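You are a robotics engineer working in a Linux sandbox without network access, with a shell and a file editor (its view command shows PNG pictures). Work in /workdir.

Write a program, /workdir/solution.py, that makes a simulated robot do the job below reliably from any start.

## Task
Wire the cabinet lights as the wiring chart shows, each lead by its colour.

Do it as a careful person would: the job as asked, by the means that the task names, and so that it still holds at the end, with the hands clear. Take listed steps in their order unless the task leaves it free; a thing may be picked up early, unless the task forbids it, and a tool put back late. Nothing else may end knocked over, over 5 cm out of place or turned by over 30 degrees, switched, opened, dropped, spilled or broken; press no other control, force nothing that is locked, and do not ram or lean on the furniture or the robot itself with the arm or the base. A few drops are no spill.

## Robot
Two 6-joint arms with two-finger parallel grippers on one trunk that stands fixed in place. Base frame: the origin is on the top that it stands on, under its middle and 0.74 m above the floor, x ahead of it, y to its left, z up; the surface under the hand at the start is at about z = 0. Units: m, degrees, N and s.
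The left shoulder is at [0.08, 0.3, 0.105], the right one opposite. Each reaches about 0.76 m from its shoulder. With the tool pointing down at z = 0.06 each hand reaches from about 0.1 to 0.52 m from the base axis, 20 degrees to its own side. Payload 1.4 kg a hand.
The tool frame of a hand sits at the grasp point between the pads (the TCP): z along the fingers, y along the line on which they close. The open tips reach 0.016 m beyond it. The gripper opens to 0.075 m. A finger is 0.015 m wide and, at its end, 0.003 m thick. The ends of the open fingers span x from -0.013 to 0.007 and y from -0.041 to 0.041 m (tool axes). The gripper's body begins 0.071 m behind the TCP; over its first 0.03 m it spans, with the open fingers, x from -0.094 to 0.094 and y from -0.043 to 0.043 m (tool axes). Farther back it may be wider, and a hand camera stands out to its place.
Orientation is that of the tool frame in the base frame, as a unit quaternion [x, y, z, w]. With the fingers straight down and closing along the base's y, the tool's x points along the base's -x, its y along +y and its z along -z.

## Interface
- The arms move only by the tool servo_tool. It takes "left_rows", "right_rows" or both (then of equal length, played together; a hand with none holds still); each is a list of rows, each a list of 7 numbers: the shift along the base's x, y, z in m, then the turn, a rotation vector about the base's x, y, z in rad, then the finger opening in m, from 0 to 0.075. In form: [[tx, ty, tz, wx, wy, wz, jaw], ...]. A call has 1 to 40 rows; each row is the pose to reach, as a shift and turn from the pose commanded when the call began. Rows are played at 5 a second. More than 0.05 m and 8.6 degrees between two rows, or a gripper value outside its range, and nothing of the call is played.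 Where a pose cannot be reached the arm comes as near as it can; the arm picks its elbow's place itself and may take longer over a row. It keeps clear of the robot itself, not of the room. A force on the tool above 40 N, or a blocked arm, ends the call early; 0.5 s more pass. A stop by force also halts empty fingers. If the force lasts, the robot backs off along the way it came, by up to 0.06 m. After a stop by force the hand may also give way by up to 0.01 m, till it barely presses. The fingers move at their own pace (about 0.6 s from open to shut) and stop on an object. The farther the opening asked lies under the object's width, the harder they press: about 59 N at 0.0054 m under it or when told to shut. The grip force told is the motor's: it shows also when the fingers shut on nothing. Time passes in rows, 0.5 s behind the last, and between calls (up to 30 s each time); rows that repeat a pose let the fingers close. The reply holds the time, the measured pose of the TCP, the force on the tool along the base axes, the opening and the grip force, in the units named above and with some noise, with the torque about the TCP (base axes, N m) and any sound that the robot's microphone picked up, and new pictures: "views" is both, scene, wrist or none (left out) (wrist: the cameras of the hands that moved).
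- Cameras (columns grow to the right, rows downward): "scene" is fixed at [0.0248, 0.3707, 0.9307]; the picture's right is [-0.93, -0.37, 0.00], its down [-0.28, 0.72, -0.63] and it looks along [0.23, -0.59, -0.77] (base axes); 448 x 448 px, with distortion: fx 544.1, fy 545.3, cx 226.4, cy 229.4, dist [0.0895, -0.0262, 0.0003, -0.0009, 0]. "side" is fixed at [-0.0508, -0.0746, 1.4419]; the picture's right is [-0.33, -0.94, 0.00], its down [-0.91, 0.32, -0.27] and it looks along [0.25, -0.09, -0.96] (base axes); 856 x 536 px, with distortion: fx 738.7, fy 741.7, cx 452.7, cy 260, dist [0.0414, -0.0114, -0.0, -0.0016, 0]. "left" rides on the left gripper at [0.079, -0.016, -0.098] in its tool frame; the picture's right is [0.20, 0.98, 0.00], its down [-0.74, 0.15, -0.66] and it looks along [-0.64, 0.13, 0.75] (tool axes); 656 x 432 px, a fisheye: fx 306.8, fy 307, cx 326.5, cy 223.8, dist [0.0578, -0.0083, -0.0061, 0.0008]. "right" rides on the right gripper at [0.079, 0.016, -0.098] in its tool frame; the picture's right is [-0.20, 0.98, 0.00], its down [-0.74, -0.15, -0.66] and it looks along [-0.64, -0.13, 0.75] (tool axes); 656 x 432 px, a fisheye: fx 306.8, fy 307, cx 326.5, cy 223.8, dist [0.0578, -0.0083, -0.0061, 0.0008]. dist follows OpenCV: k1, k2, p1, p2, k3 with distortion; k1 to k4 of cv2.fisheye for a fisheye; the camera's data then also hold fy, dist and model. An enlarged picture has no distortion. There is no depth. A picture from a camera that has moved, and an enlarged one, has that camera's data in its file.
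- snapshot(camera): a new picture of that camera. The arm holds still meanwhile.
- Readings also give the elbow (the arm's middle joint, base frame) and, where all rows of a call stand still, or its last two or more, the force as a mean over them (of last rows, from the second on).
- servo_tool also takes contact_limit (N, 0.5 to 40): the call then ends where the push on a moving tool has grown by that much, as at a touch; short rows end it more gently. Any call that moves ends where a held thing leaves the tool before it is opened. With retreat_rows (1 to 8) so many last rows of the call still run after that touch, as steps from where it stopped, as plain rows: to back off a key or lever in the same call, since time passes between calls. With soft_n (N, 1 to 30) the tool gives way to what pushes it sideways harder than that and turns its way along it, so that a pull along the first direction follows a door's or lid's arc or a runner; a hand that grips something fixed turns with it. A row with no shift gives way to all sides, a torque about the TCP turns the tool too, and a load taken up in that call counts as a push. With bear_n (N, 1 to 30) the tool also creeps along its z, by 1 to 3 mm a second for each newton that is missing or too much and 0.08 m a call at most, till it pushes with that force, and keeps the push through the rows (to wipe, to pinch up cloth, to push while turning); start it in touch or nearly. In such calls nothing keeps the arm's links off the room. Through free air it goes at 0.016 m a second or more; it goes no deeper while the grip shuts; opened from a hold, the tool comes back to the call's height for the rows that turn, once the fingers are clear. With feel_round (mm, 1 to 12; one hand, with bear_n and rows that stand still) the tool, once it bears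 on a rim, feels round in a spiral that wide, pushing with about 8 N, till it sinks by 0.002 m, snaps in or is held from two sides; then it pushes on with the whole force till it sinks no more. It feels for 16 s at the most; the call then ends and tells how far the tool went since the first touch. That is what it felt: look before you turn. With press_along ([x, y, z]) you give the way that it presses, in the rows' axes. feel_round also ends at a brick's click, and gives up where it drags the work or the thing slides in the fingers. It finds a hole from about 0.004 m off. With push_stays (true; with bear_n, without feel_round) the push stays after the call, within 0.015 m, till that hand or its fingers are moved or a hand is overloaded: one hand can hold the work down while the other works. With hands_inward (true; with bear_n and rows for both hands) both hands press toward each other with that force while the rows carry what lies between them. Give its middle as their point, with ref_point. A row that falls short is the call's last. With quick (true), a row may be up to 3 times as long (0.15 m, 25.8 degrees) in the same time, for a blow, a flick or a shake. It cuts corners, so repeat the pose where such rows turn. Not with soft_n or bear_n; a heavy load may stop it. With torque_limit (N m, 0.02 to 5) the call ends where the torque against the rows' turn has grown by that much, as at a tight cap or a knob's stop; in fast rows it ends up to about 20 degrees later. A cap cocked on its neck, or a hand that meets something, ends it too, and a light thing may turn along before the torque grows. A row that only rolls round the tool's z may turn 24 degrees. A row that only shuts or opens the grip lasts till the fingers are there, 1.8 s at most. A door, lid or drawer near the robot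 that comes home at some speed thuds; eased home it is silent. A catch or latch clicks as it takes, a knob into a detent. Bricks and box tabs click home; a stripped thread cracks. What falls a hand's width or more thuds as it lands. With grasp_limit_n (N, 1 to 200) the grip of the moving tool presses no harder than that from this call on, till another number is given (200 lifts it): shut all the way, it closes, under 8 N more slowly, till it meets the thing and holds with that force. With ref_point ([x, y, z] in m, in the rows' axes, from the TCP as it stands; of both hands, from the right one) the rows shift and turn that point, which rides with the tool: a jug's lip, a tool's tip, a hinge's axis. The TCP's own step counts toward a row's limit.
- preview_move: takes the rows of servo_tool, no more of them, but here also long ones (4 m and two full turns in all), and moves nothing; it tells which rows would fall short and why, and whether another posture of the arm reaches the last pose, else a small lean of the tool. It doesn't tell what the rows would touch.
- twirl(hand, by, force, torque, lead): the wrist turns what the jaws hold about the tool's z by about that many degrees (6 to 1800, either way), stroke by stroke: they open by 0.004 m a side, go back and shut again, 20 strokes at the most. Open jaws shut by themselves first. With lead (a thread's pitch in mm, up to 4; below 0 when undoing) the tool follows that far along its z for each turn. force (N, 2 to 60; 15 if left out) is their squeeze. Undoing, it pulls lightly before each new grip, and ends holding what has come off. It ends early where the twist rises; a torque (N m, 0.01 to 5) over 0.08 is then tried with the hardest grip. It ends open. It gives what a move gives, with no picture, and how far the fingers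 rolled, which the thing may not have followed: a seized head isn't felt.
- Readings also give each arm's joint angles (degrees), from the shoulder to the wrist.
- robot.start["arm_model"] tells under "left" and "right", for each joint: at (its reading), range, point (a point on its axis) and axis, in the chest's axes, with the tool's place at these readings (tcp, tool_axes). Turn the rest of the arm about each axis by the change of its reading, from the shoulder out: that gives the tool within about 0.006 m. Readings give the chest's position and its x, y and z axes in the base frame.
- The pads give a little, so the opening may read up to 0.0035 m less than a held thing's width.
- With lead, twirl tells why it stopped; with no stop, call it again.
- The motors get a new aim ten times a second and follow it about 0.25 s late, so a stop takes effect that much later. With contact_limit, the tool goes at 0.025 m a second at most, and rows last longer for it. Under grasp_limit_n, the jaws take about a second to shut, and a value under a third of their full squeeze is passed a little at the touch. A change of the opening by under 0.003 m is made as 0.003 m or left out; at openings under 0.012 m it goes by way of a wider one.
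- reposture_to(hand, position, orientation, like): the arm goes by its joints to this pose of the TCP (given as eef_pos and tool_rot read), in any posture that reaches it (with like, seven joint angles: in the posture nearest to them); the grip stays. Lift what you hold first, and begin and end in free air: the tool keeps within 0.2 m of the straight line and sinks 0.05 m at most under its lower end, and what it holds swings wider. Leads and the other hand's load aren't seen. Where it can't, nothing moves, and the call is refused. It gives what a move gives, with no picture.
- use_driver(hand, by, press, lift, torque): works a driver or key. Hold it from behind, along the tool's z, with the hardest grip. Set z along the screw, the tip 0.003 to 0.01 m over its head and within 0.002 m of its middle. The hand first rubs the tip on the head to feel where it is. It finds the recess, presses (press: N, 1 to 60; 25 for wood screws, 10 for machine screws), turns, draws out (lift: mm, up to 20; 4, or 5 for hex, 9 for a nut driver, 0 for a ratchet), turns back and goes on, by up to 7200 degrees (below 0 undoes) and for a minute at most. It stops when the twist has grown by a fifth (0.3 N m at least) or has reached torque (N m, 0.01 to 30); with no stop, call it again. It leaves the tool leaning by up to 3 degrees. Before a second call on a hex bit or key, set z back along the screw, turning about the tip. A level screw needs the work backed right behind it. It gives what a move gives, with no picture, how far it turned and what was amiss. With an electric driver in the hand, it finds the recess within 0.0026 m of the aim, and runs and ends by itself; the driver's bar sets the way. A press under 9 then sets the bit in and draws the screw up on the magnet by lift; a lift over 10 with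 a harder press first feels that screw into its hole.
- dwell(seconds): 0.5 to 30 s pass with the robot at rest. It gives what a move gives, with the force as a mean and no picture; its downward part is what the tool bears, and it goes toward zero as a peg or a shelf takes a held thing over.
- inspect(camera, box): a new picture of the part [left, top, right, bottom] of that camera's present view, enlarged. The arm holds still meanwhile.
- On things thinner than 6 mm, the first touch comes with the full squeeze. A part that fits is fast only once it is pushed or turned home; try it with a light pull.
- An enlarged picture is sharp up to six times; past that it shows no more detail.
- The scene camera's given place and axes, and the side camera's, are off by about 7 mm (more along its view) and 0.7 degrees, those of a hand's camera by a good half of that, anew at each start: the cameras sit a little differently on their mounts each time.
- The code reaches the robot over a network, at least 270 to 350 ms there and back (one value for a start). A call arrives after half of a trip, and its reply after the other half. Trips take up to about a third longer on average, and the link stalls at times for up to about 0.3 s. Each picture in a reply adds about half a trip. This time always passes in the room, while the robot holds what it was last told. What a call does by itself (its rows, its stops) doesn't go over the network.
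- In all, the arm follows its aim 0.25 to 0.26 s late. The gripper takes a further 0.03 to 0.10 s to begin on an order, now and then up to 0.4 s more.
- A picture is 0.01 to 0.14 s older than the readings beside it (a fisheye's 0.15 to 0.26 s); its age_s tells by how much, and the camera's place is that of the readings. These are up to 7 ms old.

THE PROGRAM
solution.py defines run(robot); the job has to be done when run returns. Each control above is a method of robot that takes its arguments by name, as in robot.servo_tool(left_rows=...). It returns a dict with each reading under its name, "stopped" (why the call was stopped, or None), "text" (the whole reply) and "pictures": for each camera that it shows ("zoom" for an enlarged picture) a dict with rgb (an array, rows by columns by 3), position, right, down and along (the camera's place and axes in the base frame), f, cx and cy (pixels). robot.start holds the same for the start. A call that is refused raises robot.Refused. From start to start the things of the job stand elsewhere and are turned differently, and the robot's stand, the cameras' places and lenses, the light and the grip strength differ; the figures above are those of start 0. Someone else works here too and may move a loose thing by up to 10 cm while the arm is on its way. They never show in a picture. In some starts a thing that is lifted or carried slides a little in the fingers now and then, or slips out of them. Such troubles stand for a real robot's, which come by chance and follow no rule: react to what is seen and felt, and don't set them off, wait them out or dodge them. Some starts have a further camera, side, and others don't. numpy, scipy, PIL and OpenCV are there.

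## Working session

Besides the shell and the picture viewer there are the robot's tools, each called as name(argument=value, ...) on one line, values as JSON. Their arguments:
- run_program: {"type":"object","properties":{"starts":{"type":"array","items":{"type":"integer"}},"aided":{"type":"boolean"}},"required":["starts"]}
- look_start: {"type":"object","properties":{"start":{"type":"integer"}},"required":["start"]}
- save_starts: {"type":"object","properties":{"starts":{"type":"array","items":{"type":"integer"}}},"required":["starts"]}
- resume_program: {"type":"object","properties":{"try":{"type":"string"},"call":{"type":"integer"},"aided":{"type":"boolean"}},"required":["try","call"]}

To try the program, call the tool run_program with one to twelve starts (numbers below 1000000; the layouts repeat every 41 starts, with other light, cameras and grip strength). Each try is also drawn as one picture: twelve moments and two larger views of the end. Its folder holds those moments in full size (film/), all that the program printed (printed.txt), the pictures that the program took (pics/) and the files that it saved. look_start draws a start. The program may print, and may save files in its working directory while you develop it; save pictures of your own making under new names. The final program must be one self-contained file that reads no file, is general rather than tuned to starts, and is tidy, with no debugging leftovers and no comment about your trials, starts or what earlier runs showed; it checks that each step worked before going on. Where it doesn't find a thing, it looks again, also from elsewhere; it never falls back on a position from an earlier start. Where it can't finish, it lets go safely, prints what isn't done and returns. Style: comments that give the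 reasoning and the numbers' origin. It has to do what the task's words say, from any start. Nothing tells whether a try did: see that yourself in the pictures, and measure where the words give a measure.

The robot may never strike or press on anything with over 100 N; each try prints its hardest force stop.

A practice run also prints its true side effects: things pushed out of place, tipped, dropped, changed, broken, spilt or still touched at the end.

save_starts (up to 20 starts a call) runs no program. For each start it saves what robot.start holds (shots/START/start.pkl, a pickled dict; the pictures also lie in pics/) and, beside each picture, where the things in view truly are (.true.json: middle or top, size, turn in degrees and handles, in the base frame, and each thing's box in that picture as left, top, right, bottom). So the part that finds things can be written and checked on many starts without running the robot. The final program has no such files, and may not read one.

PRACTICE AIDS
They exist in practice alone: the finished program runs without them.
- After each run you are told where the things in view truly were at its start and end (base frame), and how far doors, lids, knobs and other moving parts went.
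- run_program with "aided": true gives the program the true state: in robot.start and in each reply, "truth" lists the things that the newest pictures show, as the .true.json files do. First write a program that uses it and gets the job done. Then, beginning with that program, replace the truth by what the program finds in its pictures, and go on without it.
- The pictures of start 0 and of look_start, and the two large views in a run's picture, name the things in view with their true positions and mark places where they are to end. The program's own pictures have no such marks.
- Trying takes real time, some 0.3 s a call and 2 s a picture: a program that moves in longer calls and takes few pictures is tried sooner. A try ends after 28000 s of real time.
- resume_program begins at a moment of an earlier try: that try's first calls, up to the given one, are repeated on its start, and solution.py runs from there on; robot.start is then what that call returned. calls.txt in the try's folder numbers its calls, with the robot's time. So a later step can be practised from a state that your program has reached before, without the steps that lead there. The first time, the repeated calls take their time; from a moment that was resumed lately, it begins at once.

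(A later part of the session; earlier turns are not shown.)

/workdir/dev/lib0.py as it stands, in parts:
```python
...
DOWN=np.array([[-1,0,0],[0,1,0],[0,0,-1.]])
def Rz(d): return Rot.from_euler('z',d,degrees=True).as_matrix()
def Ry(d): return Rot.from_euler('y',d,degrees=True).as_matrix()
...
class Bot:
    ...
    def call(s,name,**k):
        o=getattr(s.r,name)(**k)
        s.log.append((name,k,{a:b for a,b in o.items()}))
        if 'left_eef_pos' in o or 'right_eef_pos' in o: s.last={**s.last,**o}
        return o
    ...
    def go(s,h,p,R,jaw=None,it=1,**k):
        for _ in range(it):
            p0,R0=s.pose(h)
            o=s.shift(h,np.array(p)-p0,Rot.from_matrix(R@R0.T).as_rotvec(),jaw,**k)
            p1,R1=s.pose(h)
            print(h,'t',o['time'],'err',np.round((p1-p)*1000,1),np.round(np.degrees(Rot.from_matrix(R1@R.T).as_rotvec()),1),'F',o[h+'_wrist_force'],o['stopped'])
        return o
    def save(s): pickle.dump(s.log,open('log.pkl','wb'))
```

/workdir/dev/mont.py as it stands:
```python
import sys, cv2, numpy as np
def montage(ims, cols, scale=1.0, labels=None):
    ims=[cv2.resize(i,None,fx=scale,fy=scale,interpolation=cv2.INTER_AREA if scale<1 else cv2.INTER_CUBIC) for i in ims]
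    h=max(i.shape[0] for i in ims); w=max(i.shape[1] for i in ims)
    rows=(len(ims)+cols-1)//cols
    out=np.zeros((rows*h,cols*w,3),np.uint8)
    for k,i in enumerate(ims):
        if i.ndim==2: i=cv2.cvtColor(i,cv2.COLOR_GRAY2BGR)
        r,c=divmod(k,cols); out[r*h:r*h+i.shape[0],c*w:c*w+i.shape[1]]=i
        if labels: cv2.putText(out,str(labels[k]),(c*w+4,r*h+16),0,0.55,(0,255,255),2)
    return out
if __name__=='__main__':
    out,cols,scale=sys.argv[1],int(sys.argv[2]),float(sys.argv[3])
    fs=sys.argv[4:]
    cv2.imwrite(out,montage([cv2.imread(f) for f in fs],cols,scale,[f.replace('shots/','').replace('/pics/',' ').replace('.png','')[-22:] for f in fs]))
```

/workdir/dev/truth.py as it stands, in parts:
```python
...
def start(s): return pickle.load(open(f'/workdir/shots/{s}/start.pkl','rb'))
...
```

View /workdir/dev/m.png

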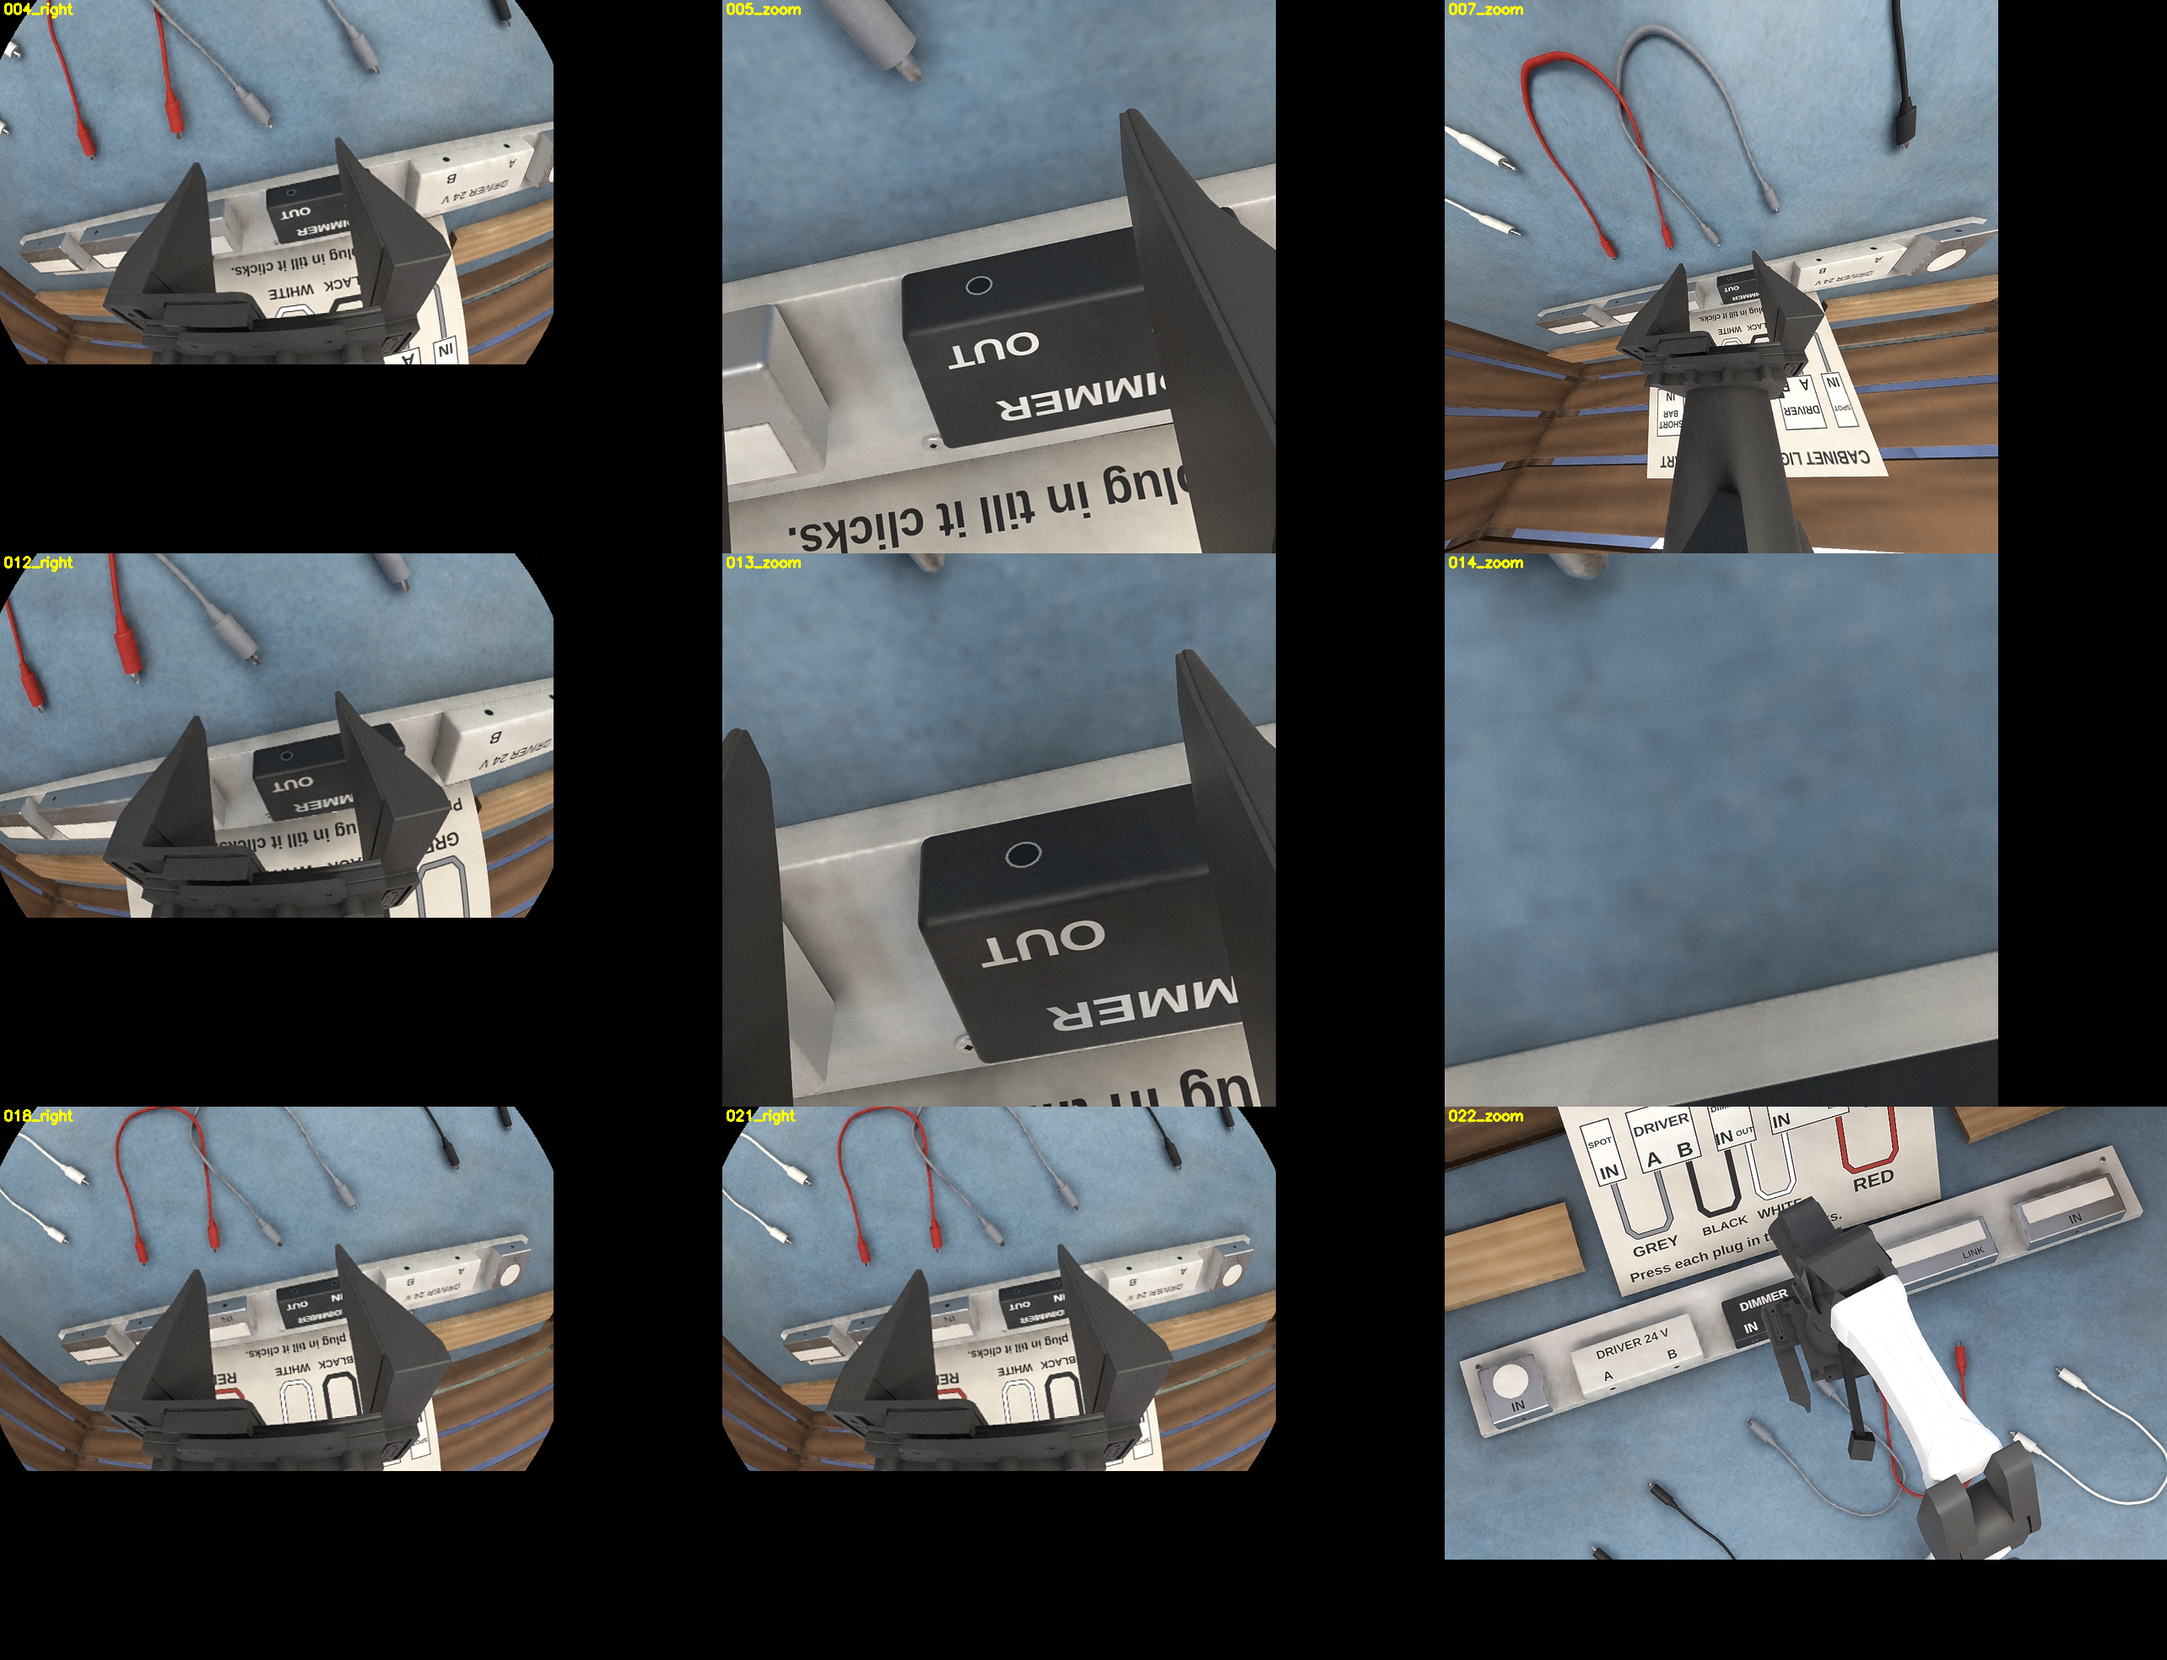

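```bash
cd /workdir; cat > dev/kin.py <<'E'
import numpy as np
from scipy.spatial.transform import Rotation as Rot
import cv2
def rv(v): return cv2.Rodrigues(np.asarray(v,float))[0]
def lg(R): return cv2.Rodrigues(R)[0].ravel()
class Kin:
    def __init__(s,start,h):
        m=start['arm_model'][h]; k=[0,1,3,4,5,6]
        s.at=np.radians(np.array(m['at'])[k]); s.rng=np.radians(np.array(m['range'])[k])
        c=np.array(start['chest position'])
        s.pt=np.array(m['point'])[k]+c; s.ax=np.array(m['axis'])[k]; s.ax/=np.linalg.norm(s.ax,axis=1)[:,None]
        s.tcp=np.array(m['tcp'])+c; s.R=Rot.from_matrix(np.array(m['tool_axes']).T).as_matrix()
    def fk(s,q):
        R=np.eye(3);t=np.zeros(3);P=[];A=[]
        for i in range(6):
            P.append(R@s.pt[i]+t);A.append(R@s.ax[i])
            Ri=rv(s.ax[i]*(q[i]-s.at[i]))
            t=t+R@(s.pt[i]-Ri@s.pt[i]);R=R@Ri
        return R@s.tcp+t,R@s.R,np.array(P),np.array(A)
    def ik(s,p,R,q=None):
        q=s.at.copy() if q is None else q.copy()
        for _ in range(60):
            p0,R0,P,A=s.fk(q)
            e=np.r_[p-p0,0.2*lg(R@R0.T)]
            if np.linalg.norm(e)<2e-4: break
            J=np.r_[np.cross(A,p0-P).T,0.2*A.T]
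            dq=np.linalg.solve(J.T@J+1e-4*np.eye(6),J.T@e)
            q=np.clip(q+dq*min(1,0.4/np.abs(dq).max()),s.rng[:,0],s.rng[:,1])
        return q,np.linalg.norm(e)
E
cat > dev/t1.py <<'E'
import sys; sys.path.insert(0,'dev')
from kin import *; from lib0 import *; from truth import *
import pickle
K=Kin(start(0),'right')
for n,k,o in pickle.load(open('runs/004_start0/log.pkl','rb')):
    if 'right_eef_pos' in o:
        q=np.radians(np.array(o['right_joint angles'])[[0,1,3,4,5,6]]); p,R,_,_=K.fk(q)
        print(np.round((p-o['right_eef_pos'])*1000,1),np.round(np.degrees(lg(R@Rot.from_quat(o['right_tool_rot']).as_matrix().T)),1),o['right_joint angles'])
for tilt in (0,15,25,35):
    print('tilt',tilt)
    for x in (0.65,0.6,0.55,0.5,0.45,0.4,0.35,0.3,0.25,0.2,0.15):
        o=f'{x:.2f} '
        for y in np.arange(0.2,-0.71,-0.05):
            q,e=K.ik(np.array([x,y,0.02]),Ry(-tilt)@DOWN)
            m=np.degrees(np.minimum(q-K.rng[:,0],K.rng[:,1]-q))
            o+='   . ' if e>1e-3 else f'{m.min():3.0f}{"abcdef"[m.argmin()]} '
        print(o)
print('     '+''.join(f'{y*100:4.0f} ' for y in np.arange(0.2,-0.71,-0.05)))
E
python3 dev/t1.py
```

```text
[ 0.   0.  -0.5] [-0.1 -0.   0.1] [8.1, 16.7, 0.0, 91.3, 72.4, 89.6, 7.5]
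[ 0.3  0.2 -0.1] [ 0. -0.  0.] [8.4, 16.7, 0.0, 91.1, 72.2, 90.1, 8.4]
[-0.  -0.1 -0.2] [ 0.1  0.  -0.1] [8.4, 16.8, 0.0, 90.7, 72.2, 90.1, 8.5]
[-0.2  0.5  0. ] [ 0.1 -0.   0.1] [7.4, 26.8, 0.0, 88.3, 65.1, 90.1, 8.2]
[ 0.3 -0.2 -0.1] [-0.1 -0.1 -0. ] [7.4, 26.9, 0.0, 88.3, 64.6, 90.1, 7.3]
[ 0.2 -0.2 -0.1] [-0.1 -0.1 -0. ] [7.4, 26.9, 0.0, 88.3, 64.6, 90.1, 7.2]
[0.3 0.  0.3] [ 0.1 -0.1 -0.1] [9.9, 5.0, 0.0, 87.1, 87.6, 90.0, 9.3]
[ 0.2  0.  -0.2] [-0.   0.1  0. ] [9.9, 4.6, 0.0, 87.3, 87.6, 90.0, 9.3]
[0.4 0.  0. ] [-0. -0.  0.] [9.9, 4.5, 0.0, 87.3, 87.6, 90.0, 9.3]
[0.4 0.  0. ] [-0. -0.  0.] [9.9, 4.5, 0.0, 87.3, 87.6, 90.0, 9.3]
tilt 0
0.65    .    .    .    .    .    .    .    .    .    .    .    .    .    .    .    .    .    .    . 
0.60    .    .    .    .    .    .    .    .    .    .    .    .    .    .    .    .    .    .    . 
0.55    .    .    .    .    .    .    .    .    .    .    .    .    .    .    .    .    .    .    . 
0.50    .    .    .    .    .    .    .   3d   9d  12d  12d  12d   9d   3d    .    .    .    .    . 
0.45    .    .    .    .    .   6d  14d  18d  21d  23d  23d  23d  21d  18d  14d   6d    .    .    . 
0.40    .    .    .    .  11d  19d  23d  26d  28d  29d  30d  29d  28d  26d  23d  19d  11d    .    . 
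0.35    .    .    .  12d  21d  26d  29d  32d  33d  34d  34d  34d  33d  32d  29d  26d  21d  12d    . 
0.30    .    .  10d  20d  26d  30d  33d  35d  36d  37d  37d  37d  36d  35d  33d  30d  26d  20d  10d 
0.25    .   2d  18d  25d  30d  34d  36d  37d  37d  37d  37d  37d  37d  37d  36d  34d  30d  25d  18d 
0.20    .  12d  22d  28d  33d  36d  37d  37d  37d  34c  33c  34c  37d  37d  37d  36d  33d  28d  22d 
0.15    .  16d  25d  31d  35d  37d  37d  36d  30c  26c  25c  26c  30c  36d  37d  37d  35d  31d  25d 
tilt 15
0.65    .    .    .    .    .    .    .    .    .    .    .    .    .    .    .    .    .    .    . 
0.60    .    .    .    .    .    .    .    .    .    .    .    .    .    .    .    .    .    .    . 
0.55    .    .    .    .    .    .  11d  23d  27d  30d  30d  30d  27d  23d  11d    .    .    .    . 
0.50    .    .    .    .    .  23d  30d  35d  37d  39d  40d  39d  37d  35d  30d  23d    .    .    . 
0.45    .    .    .  10d  26d  33d  38d  41d  44d  45d  45d  45d  44d  41d  38d  33d  26d  10d    . 
0.40    .    .   4d  25d  33d  38d  43d  46d  48d  49d  49d  49d  48d  46d  43d  38d  33d  25d   4d 
0.35    .    .  21d  31d  37d  42d  46d  48d  50d  51d  51c  51d  50d  48d  46d  42d  37d  31d  21d 
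0.30    .  12d  26d  34d  40d  44d  47d  49d  45c  42c  40c  42c  45c  49d  47d  44d  40d  34d  26d 
0.25    .  18d  29d  35d  40d  44d  47d  42c  36c  32c  31c  32c  36c  42c  47d  44d  40d  35d  29d 
0.20    .  21d  30d  36d  40d  43d  43c  35c  29c  25c  24c  25c  29c  35c  43c  43d  40d  36d  30d 
0.15   5d  21d  29d  35d  39d  41d  39c  31c  24c  20c  19c  20c  24c  31c  39c  41d  39d  35d  29d 
tilt 25
0.65    .    .    .    .    .    .    .    .    .    .    .    .    .    .    .    .    .    .    . 
0.60    .    .    .    .    .    .    .  31d  36d  39d  40d  39d  36d  31d    .    .    .    .    . 
0.55    .    .    .    .    .  31d  39d  44d  47d  49d  50d  49d  47d  44d  39d  31d    .    .    . 
0.50    .    .    .  12c  34d  42d  47d  51d  54d  56d  56d  56d  54d  51d  47d  42d  34d  12c    . 
0.45    .    .    .  33d  42d  48d  52d  56d  58d  60d  60d  60d  58d  56d  52d  48d  42d  33d    . 
0.40    .    .  28d  38d  46d  51d  55d  59d  56c  53c  52c  53c  56c  59d  55d  51d  46d  38d  28d 
0.35    .  18d  33d  41d  48d  53d  57d  51c  45c  42c  41c  42c  45c  51c  57d  53d  48d  41d  33d 
0.30    .  24d  35d  42d  48d  53d  50c  42c  36c  33c  31c  33c  36c  42c  50c  53d  48d  42d  35d 
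0.25    .  25d  35d  42d  47d  51d  43c  35c  29c  25c  23c  25c  29c  35c  43c  51d  47d  42d  35d 
0.20   9d  25d  34d  40d  44d  47d  39c  30c  23c  19c  18c  19c  23c  30c  39c  47d  44d  40d  34d 
0.15   9d  23d  31d  37d  40f  43f  36c  28c  21c  17c  15c  17c  21c  28c  36c  43f  40f  37d  31d 
tilt 35
0.65    .    .    .    .    .    .    .  31c  43c  48c  50c  48c  43c  31c    .    .    .    .    . 
0.60    .    .    .    .    .  38c  50d  55d  58d  60d  61d  60d  58d  55d  50d  38c    .    .    . 
0.55    .    .    .    .  44d  53d  59d  63d  66d  67d  68d  67d  66d  63d  59d  53d  44d    .    . 
0.50    .    .    .  43d  52d  59d  64d  68d  69c  66c  65c  66c  69c  68d  64d  59d  52d  43d    . 
0.45    .    .  37d  48d  56d  62d  67d  62c  57c  54c  53c  54c  57c  62c  67d  62d  56d  48d  37d 
0.40    .  27d  42d  51d  58d  64d  58c  51c  45c  42c  41c  42c  45c  51c  58c  64d  58d  51d  42d 
0.35    .  32d  44d  52d  58d  58c  49c  41c  36c  32c  31c  32c  36c  41c  49c  58c  58d  52d  44d 
0.30  10d  33d  43d  51d  57d  52c  42c  34c  28c  24c  22c  24c  28c  34c  42c  52c  57d  51d  43d 
0.25  16d  32d  41d  48d  53d  47c  37c  28c  22c  17c  16c  17c  22c  28c  37c  47c  53d  48d  41d 
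0.20  15d  29d  37d  43d  46f  45c  34c  25c  18c  14c  12c  14c  18c  25c  34c  45c  46f  43d  37d 
0.15  11d  24d  32d  34f  35f  36f  34c  25c  18c  14c   5b  14c  18c  25c  34c  36f  35f  34f  32d 
       20   15   10    5    0   -5  -10  -15  -20  -25  -30  -35  -40  -45  -50  -55  -60  -65  -70 
```

```bash
cd /workdir; cat > dev/e2.py <<'E'
def run(robot):
    b=Bot(robot)
    h='right'
    for y in (-0.02,-0.08,-0.16,-0.23,-0.33,-0.40,-0.48,-0.58):
        for x,z,t in ((0.40,0.04,25),(0.42,0.10,10)):
            if abs(y+0.3)>0.2 and t==10: t=18
            o=b.go(h,[x,y,z],Ry(-t)@DOWN,hold=2)
            b.call('snapshot',camera=h)
            b.call('inspect',camera=h,box=[180,70,460,350])
    b.go(h,[0.3,-0.3,0.12],DOWN)
    h='left'
    for y in (0.16,0.09,0.02):
        for x,z,t in ((0.40,0.04,25),(0.42,0.10,18)):
            o=b.go(h,[x,y,z],Ry(-t)@DOWN,hold=2)
            b.call('snapshot',camera=h)
            b.call('inspect',camera=h,box=[200,70,480,350])
    # side view of the right fingers with the left camera
    b.go('left',[0.3,0.2,0.12],DOWN)
    b.go('right',[0.3,-0.04,0.08],DOWN,jaw=0.012)
    b.go('left',[0.3,0.08,0.09],Rz(-90)@Ry(-35)@DOWN,it=2)
    b.call('snapshot',camera=h)
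    b.call('inspect',camera=h,box=[200,70,480,350])
    b.call('snapshot',camera='right')
    b.call('inspect',camera='right',box=[230,130,390,290])
    b.save()
E
cat dev/lib0.py dev/e2.py > solution.py
```

```text
(no output)
```

run_program(starts=[0], aided=true)

```text
start 0: the program ran to its end; ended at 89 s after 75 calls; force stops 0; side effects: none; picture: runs/005_start0/film.png
truly, at the start (base frame, m): grey lead middle [0.257, -0.252, 0.003]; grey plug middle [0.336, -0.165, 0.006], turned -64.0 degrees; grey plug middle [0.363, -0.258, 0.006], turned -67.0 degrees; black lead middle [0.191, -0.036, 0.002]; black plug middle [0.253, 0.057, 0.006], turned -60.0 degrees; black plug middle [0.303, -0.029, 0.006], turned -60.0 degrees; white lead middle [0.162, -0.555, 0.002]; white plug middle [0.218, -0.458, 0.006], turned -56.0 degrees; white plug middle [0.273, -0.54, 0.006], turned -56.0 degrees; red lead middle [0.248, -0.353, 0.003]; red plug middle [0.35, -0.324, 0.006], turned -104.0 degrees; red plug middle [0.342, -0.425, 0.006], turned -106.0 degrees; wiring chart middle [0.649, -0.273, 0.133], turned -91.0 degrees; pine offcut middle [0.66, 0.18, 0.01], turned -92.0 degrees
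truly, at the end (base frame, m): grey lead middle [0.257, -0.252, 0.003]; grey plug middle [0.336, -0.165, 0.006], turned -64.0 degrees; grey plug middle [0.363, -0.258, 0.006], turned -67.0 degrees; black lead middle [0.191, -0.036, 0.002]; black plug middle [0.253, 0.057, 0.006], turned -60.0 degrees; black plug middle [0.303, -0.029, 0.006], turned -60.0 degrees; white lead middle [0.162, -0.555, 0.002]; white plug middle [0.218, -0.458, 0.006], turned -56.0 degrees; white plug middle [0.273, -0.54, 0.006], turned -56.0 degrees; red lead middle [0.248, -0.353, 0.003]; red plug middle [0.35, -0.324, 0.006], turned -104.0 degrees; red plug middle [0.342, -0.425, 0.006], turned -106.0 degrees; pine offcut middle [0.66, 0.18, 0.01], turned -92.0 degrees; wiring chart middle [0.649, -0.273, 0.133], turned -91.0 degrees
right t 3.2 err [-4.4 -1.5 -0.8] [-0.1  0.7  0.7] F [-2.7, -3.4, 0.6] None
right t 6.3 err [4.9 1.6 2.1] [ 0.4 -1.5 -1.3] F [-4.8, -3.5, -1.7] None
right t 9.6 err [-2.4 -0.3 -3. ] [-0.4  1.8  0.4] F [3.1, 2.9, 0.7] None
right t 12.7 err [ 3.  -0.8  2.5] [ 0.3 -1.7 -0.5] F [-4.1, -3.7, -1.1] None
right t 15.9 err [-1.5 -0.7  0. ] [-0.9  1.1  0.2] F [3.3, 2.5, 1.0] None
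right t 19.1 err [2.7 2.9 0.1] [ 0.5 -1.1  0. ] F [-4.3, -1.7, -1.7] None
right t 22.2 err [-4.1  0.1 -2.1] [0.3 1.5 0.1] F [3.1, 0.9, 0.6] None
right t 25.2 err [ 5.1 -0.6  2. ] [-0.3 -1.6 -0.1] F [-4.6, -0.3, -2.2] None
right t 28.4 err [-5.1 -0.2 -3.1] [-0.1  1.6 -0.2] F [3.5, 0.1, 1.0] None
right t 31.8 err [3.8 1.  1.8] [ 0.6 -1.6  0.6] F [-4.1, 0.6, -1.0] None
right t 35.1 err [-5.2 -1.3 -1.5] [-0.5  1.7 -0.5] F [2.9, -1.1, 0.0] None
right t 38.3 err [ 4.7 -0.2  2.2] [ 0.4 -1.6  1. ] F [-4.2, 0.1, -1.6] None
right t 41.6 err [-4.6 -0.2 -2.7] [ 0.2  1.5 -1.1] F [2.5, -2.4, 0.8] None
right t 44.9 err [4.9 1.2 3.9] [ 0.  -1.6  1.3] F [-5.4, 2.1, -1.0] None
right t 48.2 err [-4.   0.8 -1.7] [ 0.   1.3 -1.2] F [-3.3, 2.1, 0.0] None
right t 51.2 err [ 4.7 -3.3  0.2] [-0.1 -1.3  0.9] F [-4.8, 3.5, -1.9] None
right t 55.8 err [-1.1  1.2 -1.1] [0.6 0.5 0.2] F [2.3, 0.1, 0.6] None
left t 58.3 err [-2.1 -1.6  0.1] [-0.   0.8 -0.5] F [3.9, -0.1, -0.9] None
left t 61.4 err [1.5 1.7 1.3] [ 0.3 -1.5  1. ] F [-3.4, 0.2, -1.9] None
left t 64.6 err [-2.5 -0.7  1.1] [-0.4  1.3 -1. ] F [-1.2, 0.6, 1.8] None
left t 67.8 err [ 3.1  1.  -1.8] [ 0.2 -1.2  0.8] F [-5.3, 2.3, -2.2] None
left t 71.0 err [-2.1  0.6  1.8] [-0.3  1.2 -0.9] F [0.5, 0.7, 1.5] None
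left t 74.2 err [ 3.2 -1.4 -0.7] [ 0.3 -1.5  0.8] F [-5.2, 3.4, -0.8] None
left t 78.3 err [ 2.2  1.2 -3.5] [0.5 0.5 0.3] F [3.3, -1.1, 1.5] None
right t 81.2 err [-1.3  1.7  1.8] [0.2 0.2 0.2] F [-3.0, -3.3, -1.0] None
left t 85.1 err [-3.2  1.4  2.1] [1.  0.3 0.1] F [0.2, -0.4, 1.1] None
left t 86.4 err [ 0.1 -0.3  0.7] [ 0.2 -0.2 -0.2] F [-0.3, -0.9, 0.8] None
```

```bash
cd /workdir/runs/005_start0/pics; Z=($(ls *zoom.png)); python3 /workdir/dev/mont.py /workdir/dev/m.png 4 0.7 ${Z[0]} ${Z[2]} ${Z[4]} ${Z[8]} ${Z[9]} ${Z[12]} ${Z[14]} ${Z[15]} ${Z[16]} ${Z[19]} ${Z[22]} ${Z[23]}; echo ${Z[@]}
```

```text
003_zoom.png 007_zoom.png 010_zoom.png 014_zoom.png 017_zoom.png 021_zoom.png 024_zoom.png 028_zoom.png 031_zoom.png 035_zoom.png 038_zoom.png 042_zoom.png 045_zoom.png 049_zoom.png 052_zoom.png 056_zoom.png 061_zoom.png 064_zoom.png 068_zoom.png 071_zoom.png 075_zoom.png 078_zoom.png 086_zoom.png 088_zoom.png
```

View /workdir/dev/m.png

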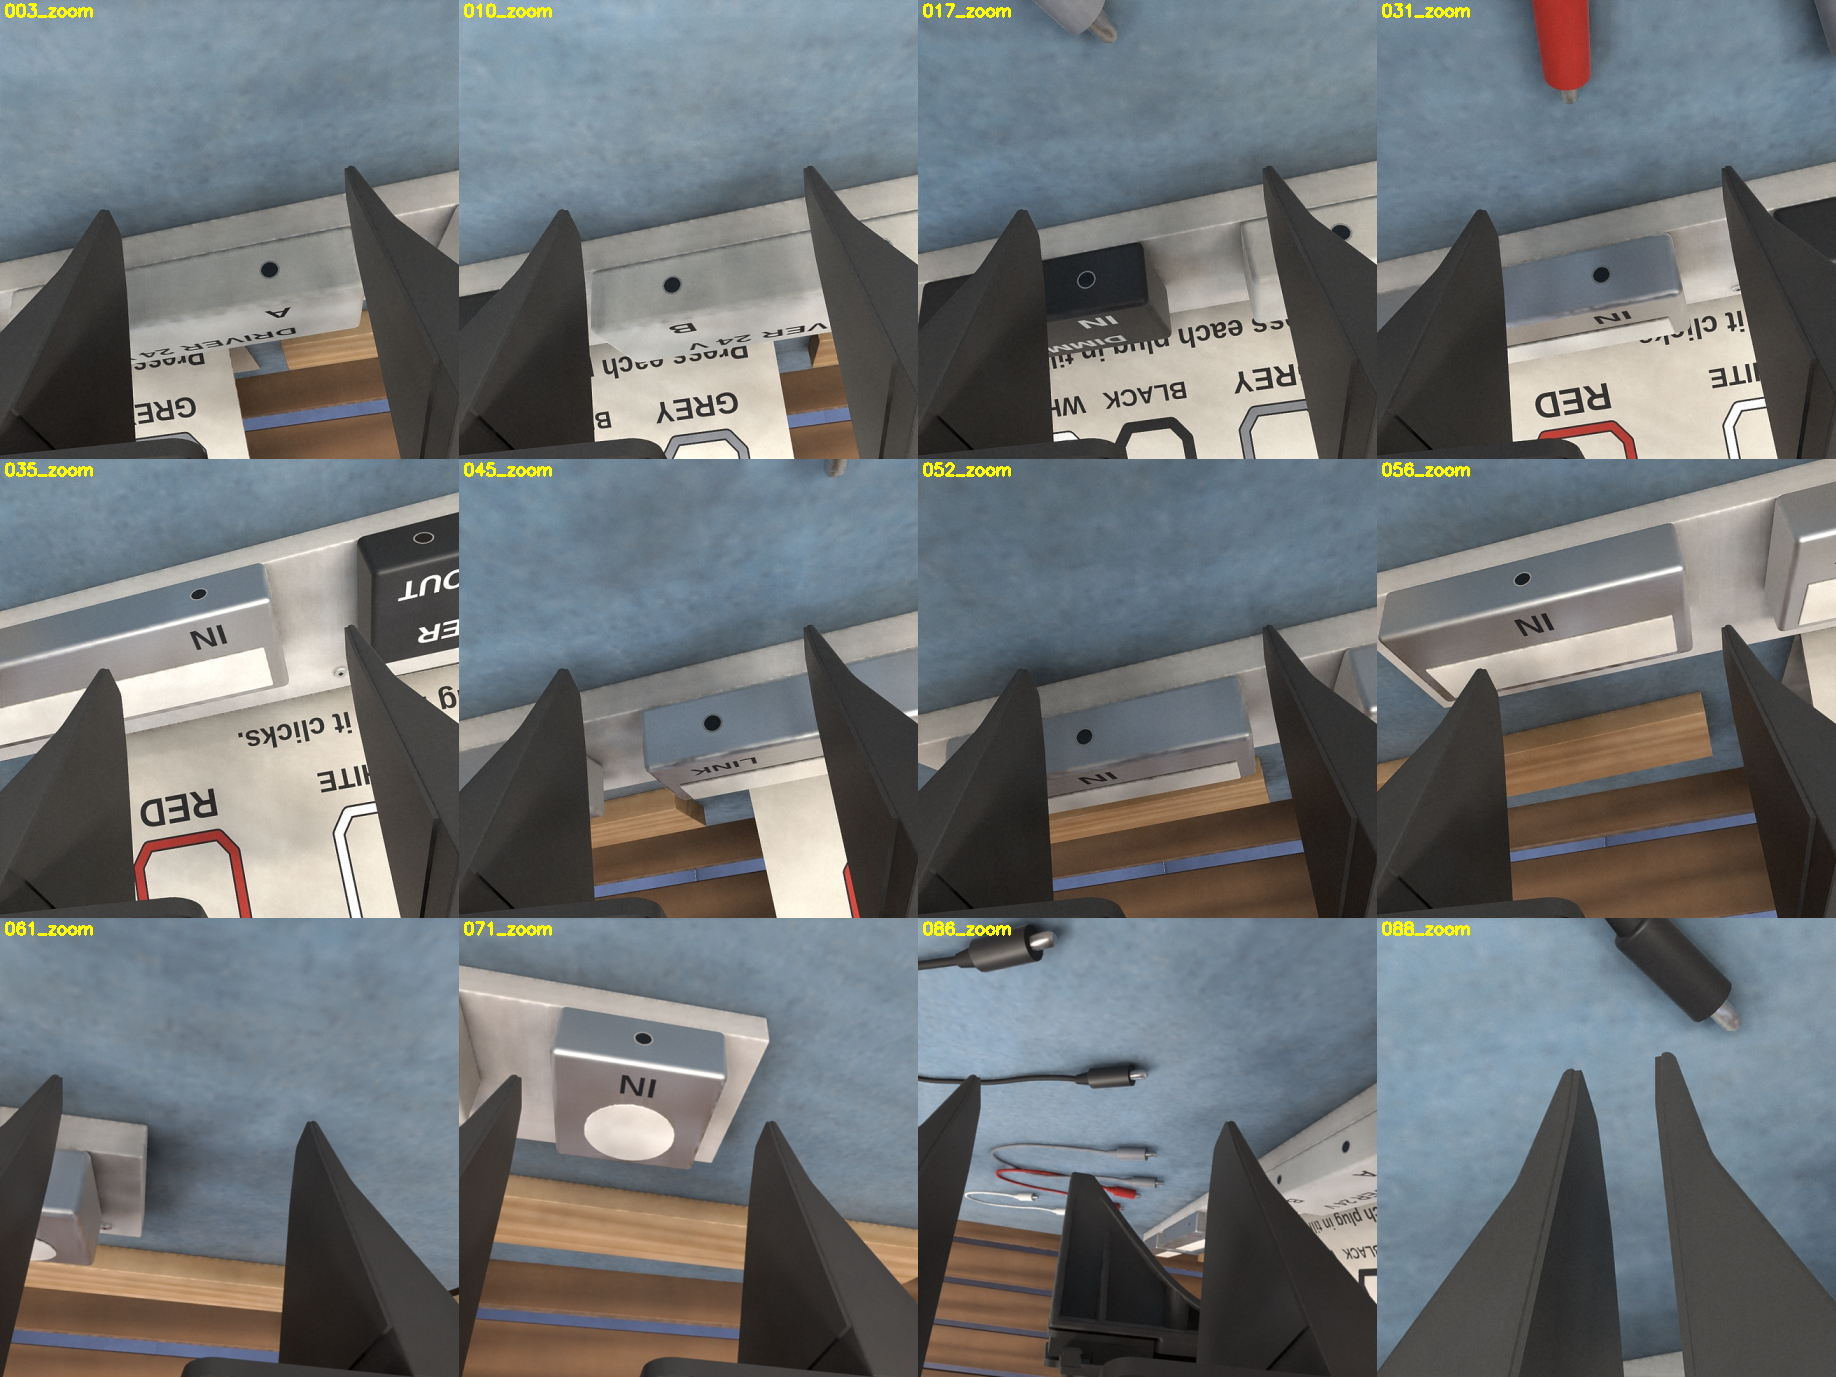

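```bash
cd /workdir; cat > dev/cam.py <<'E'
import numpy as np, cv2, pickle
from kin import rv, lg
class Cam:
    def __init__(s,p):
        s.rgb=p['rgb']; s.t=np.array(p['position'],float)
        u,_,vt=np.linalg.svd(np.array([p['right'],p['down'],p['along']],float).T); s.R=u@vt
        s.f=np.array([p['f'],p.get('fy',p['f'])]); s.c=np.array([p['cx'],p['cy']]); s.model=p.get('model'); s.dist=np.array(p.get('dist',[0]*5),float)
    def pix(s,X):
        X=np.asarray(X,float)
        if s.model=='fisheye':
            r=np.hypot(X[...,0],X[...,1])+1e-12; th=np.arctan2(r,X[...,2]); k=s.dist; t2=th*th
            d=th*(1+t2*(k[0]+t2*(k[1]+t2*(k[2]+t2*k[3]))))
            return X[...,:2]*(d/r)[...,None]*s.f+s.c
        x=X[...,:2]/np.maximum(X[...,2:],1e-6)
        if s.model=='radial':
            k=s.dist; r2=np.minimum((x*x).sum(-1),1.5); a=1+r2*(k[0]+r2*k[1]); xy=x[...,0]*x[...,1]
            x=np.stack([x[...,0]*a+2*k[2]*xy+k[3]*(r2+2*x[...,0]**2),x[...,1]*a+k[2]*(r2+2*x[...,1]**2)+2*k[3]*xy],-1)
        return x*s.f+s.c
    def proj(s,P): return s.pix((np.asarray(P,float)-s.t)@s.R)
    def ray(s,uv):
        uv=np.asarray(uv,float); x=(uv-s.c)/s.f
        if s.model=='fisheye':
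            d=np.linalg.norm(x,axis=-1)+1e-12; th=d.copy(); k=s.dist
            for _ in range(12):
                t2=th*th; th=d/(1+t2*(k[0]+t2*(k[1]+t2*(k[2]+t2*k[3]))))
            v=np.concatenate([x*(np.sin(th)/d)[...,None],np.cos(th)[...,None]],-1)
        else:
            y=x.copy()
            if s.model=='radial':
                for _ in range(8):
                    y+= x-(s.pix(np.concatenate([y,np.ones_like(y[...,:1])],-1))-s.c)/s.f
            v=np.concatenate([y,np.ones_like(y[...,:1])],-1); v/=np.linalg.norm(v,axis=-1,keepdims=True)
        return v@s.R.T
    def hit(s,uv,z):
        d=s.ray(uv); return s.t+d*((z-s.t[2])/d[...,2])[...,None]
def pics(run):
    out=[]; last=None
    for n,k,o in pickle.load(open(f'/workdir/runs/{run}/log.pkl','rb')):
        if 'left_eef_pos' in o: last=o
        for c,p in o.get('pictures',{}).items(): out.append((k.get('camera',c),c,p,last))
    return out
def plane(cam,o,ex,ey,w,h,res):
    u,v=np.meshgrid(np.arange(w),np.arange(h)); P=np.array(o)+res*(u[...,None]*np.array(ex)+v[...,None]*np.array(ey))
    m=cam.proj(P).astype(np.float32); return cv2.remap(cam.rgb,m[...,0],m[...,1],cv2.INTER_CUBIC)
E
cat > dev/t2.py <<'E'
import sys; sys.path.insert(0,'dev')
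from cam import *; from truth import *
P=pics('004_start0'); c=Cam(P[-1][2])
ims=[]
for z in (0.01,0.035):
    im=plane(c,[0.58,0.18,z],[0,-1,0],[-1,0,0],1800,340,0.0005)[...,::-1].copy()
    for y in range(0,1800,100): cv2.line(im,(y,0),(y,8),(0,255,255)); cv2.putText(im,f'{180-y//2}',(y,22),0,0.45,(0,255,255))
    for x in range(0,340,40): cv2.line(im,(0,x),(8,x),(0,255,255)); cv2.putText(im,f'{580-x//2}',(10,x+4),0,0.45,(0,255,255))
    ims.append(im)
# finger side view in the right tool's x-z plane
P=pics('005_start0'); c=Cam(P[-3][2]); o=P[-3][3]
from scipy.spatial.transform import Rotation as Rot
R=Rot.from_quat(o['right_tool_rot']).as_matrix(); p=np.array(o['right_eef_pos'])
im=plane(c,p+R@[0.03,0.009,-0.06],-R[:,0],R[:,2],500,400,0.0002)[...,::-1].copy()
for y in range(0,500,50): cv2.line(im,(y,0),(y,400),(0,155,155)); cv2.putText(im,f'{30-y//5}',(y,22),0,0.45,(0,255,255))
for x in range(0,400,50): cv2.line(im,(0,x),(500,x),(0,155,155)); cv2.putText(im,f'{-60+x//5}',(10,x+4),0,0.45,(0,255,255))
z=np.zeros((400,1800,3),np.uint8); z[:,:500]=im; z[:,500:1400]=cv2.resize(c.rgb[170:303,220:520][::-1,::-1,::-1],(900,400),interpolation=cv2.INTER_CUBIC)
cv2.imwrite('dev/m.png',np.vstack(ims+[z]))
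E
python3 dev/t2.py
```

```text
(no output)
```

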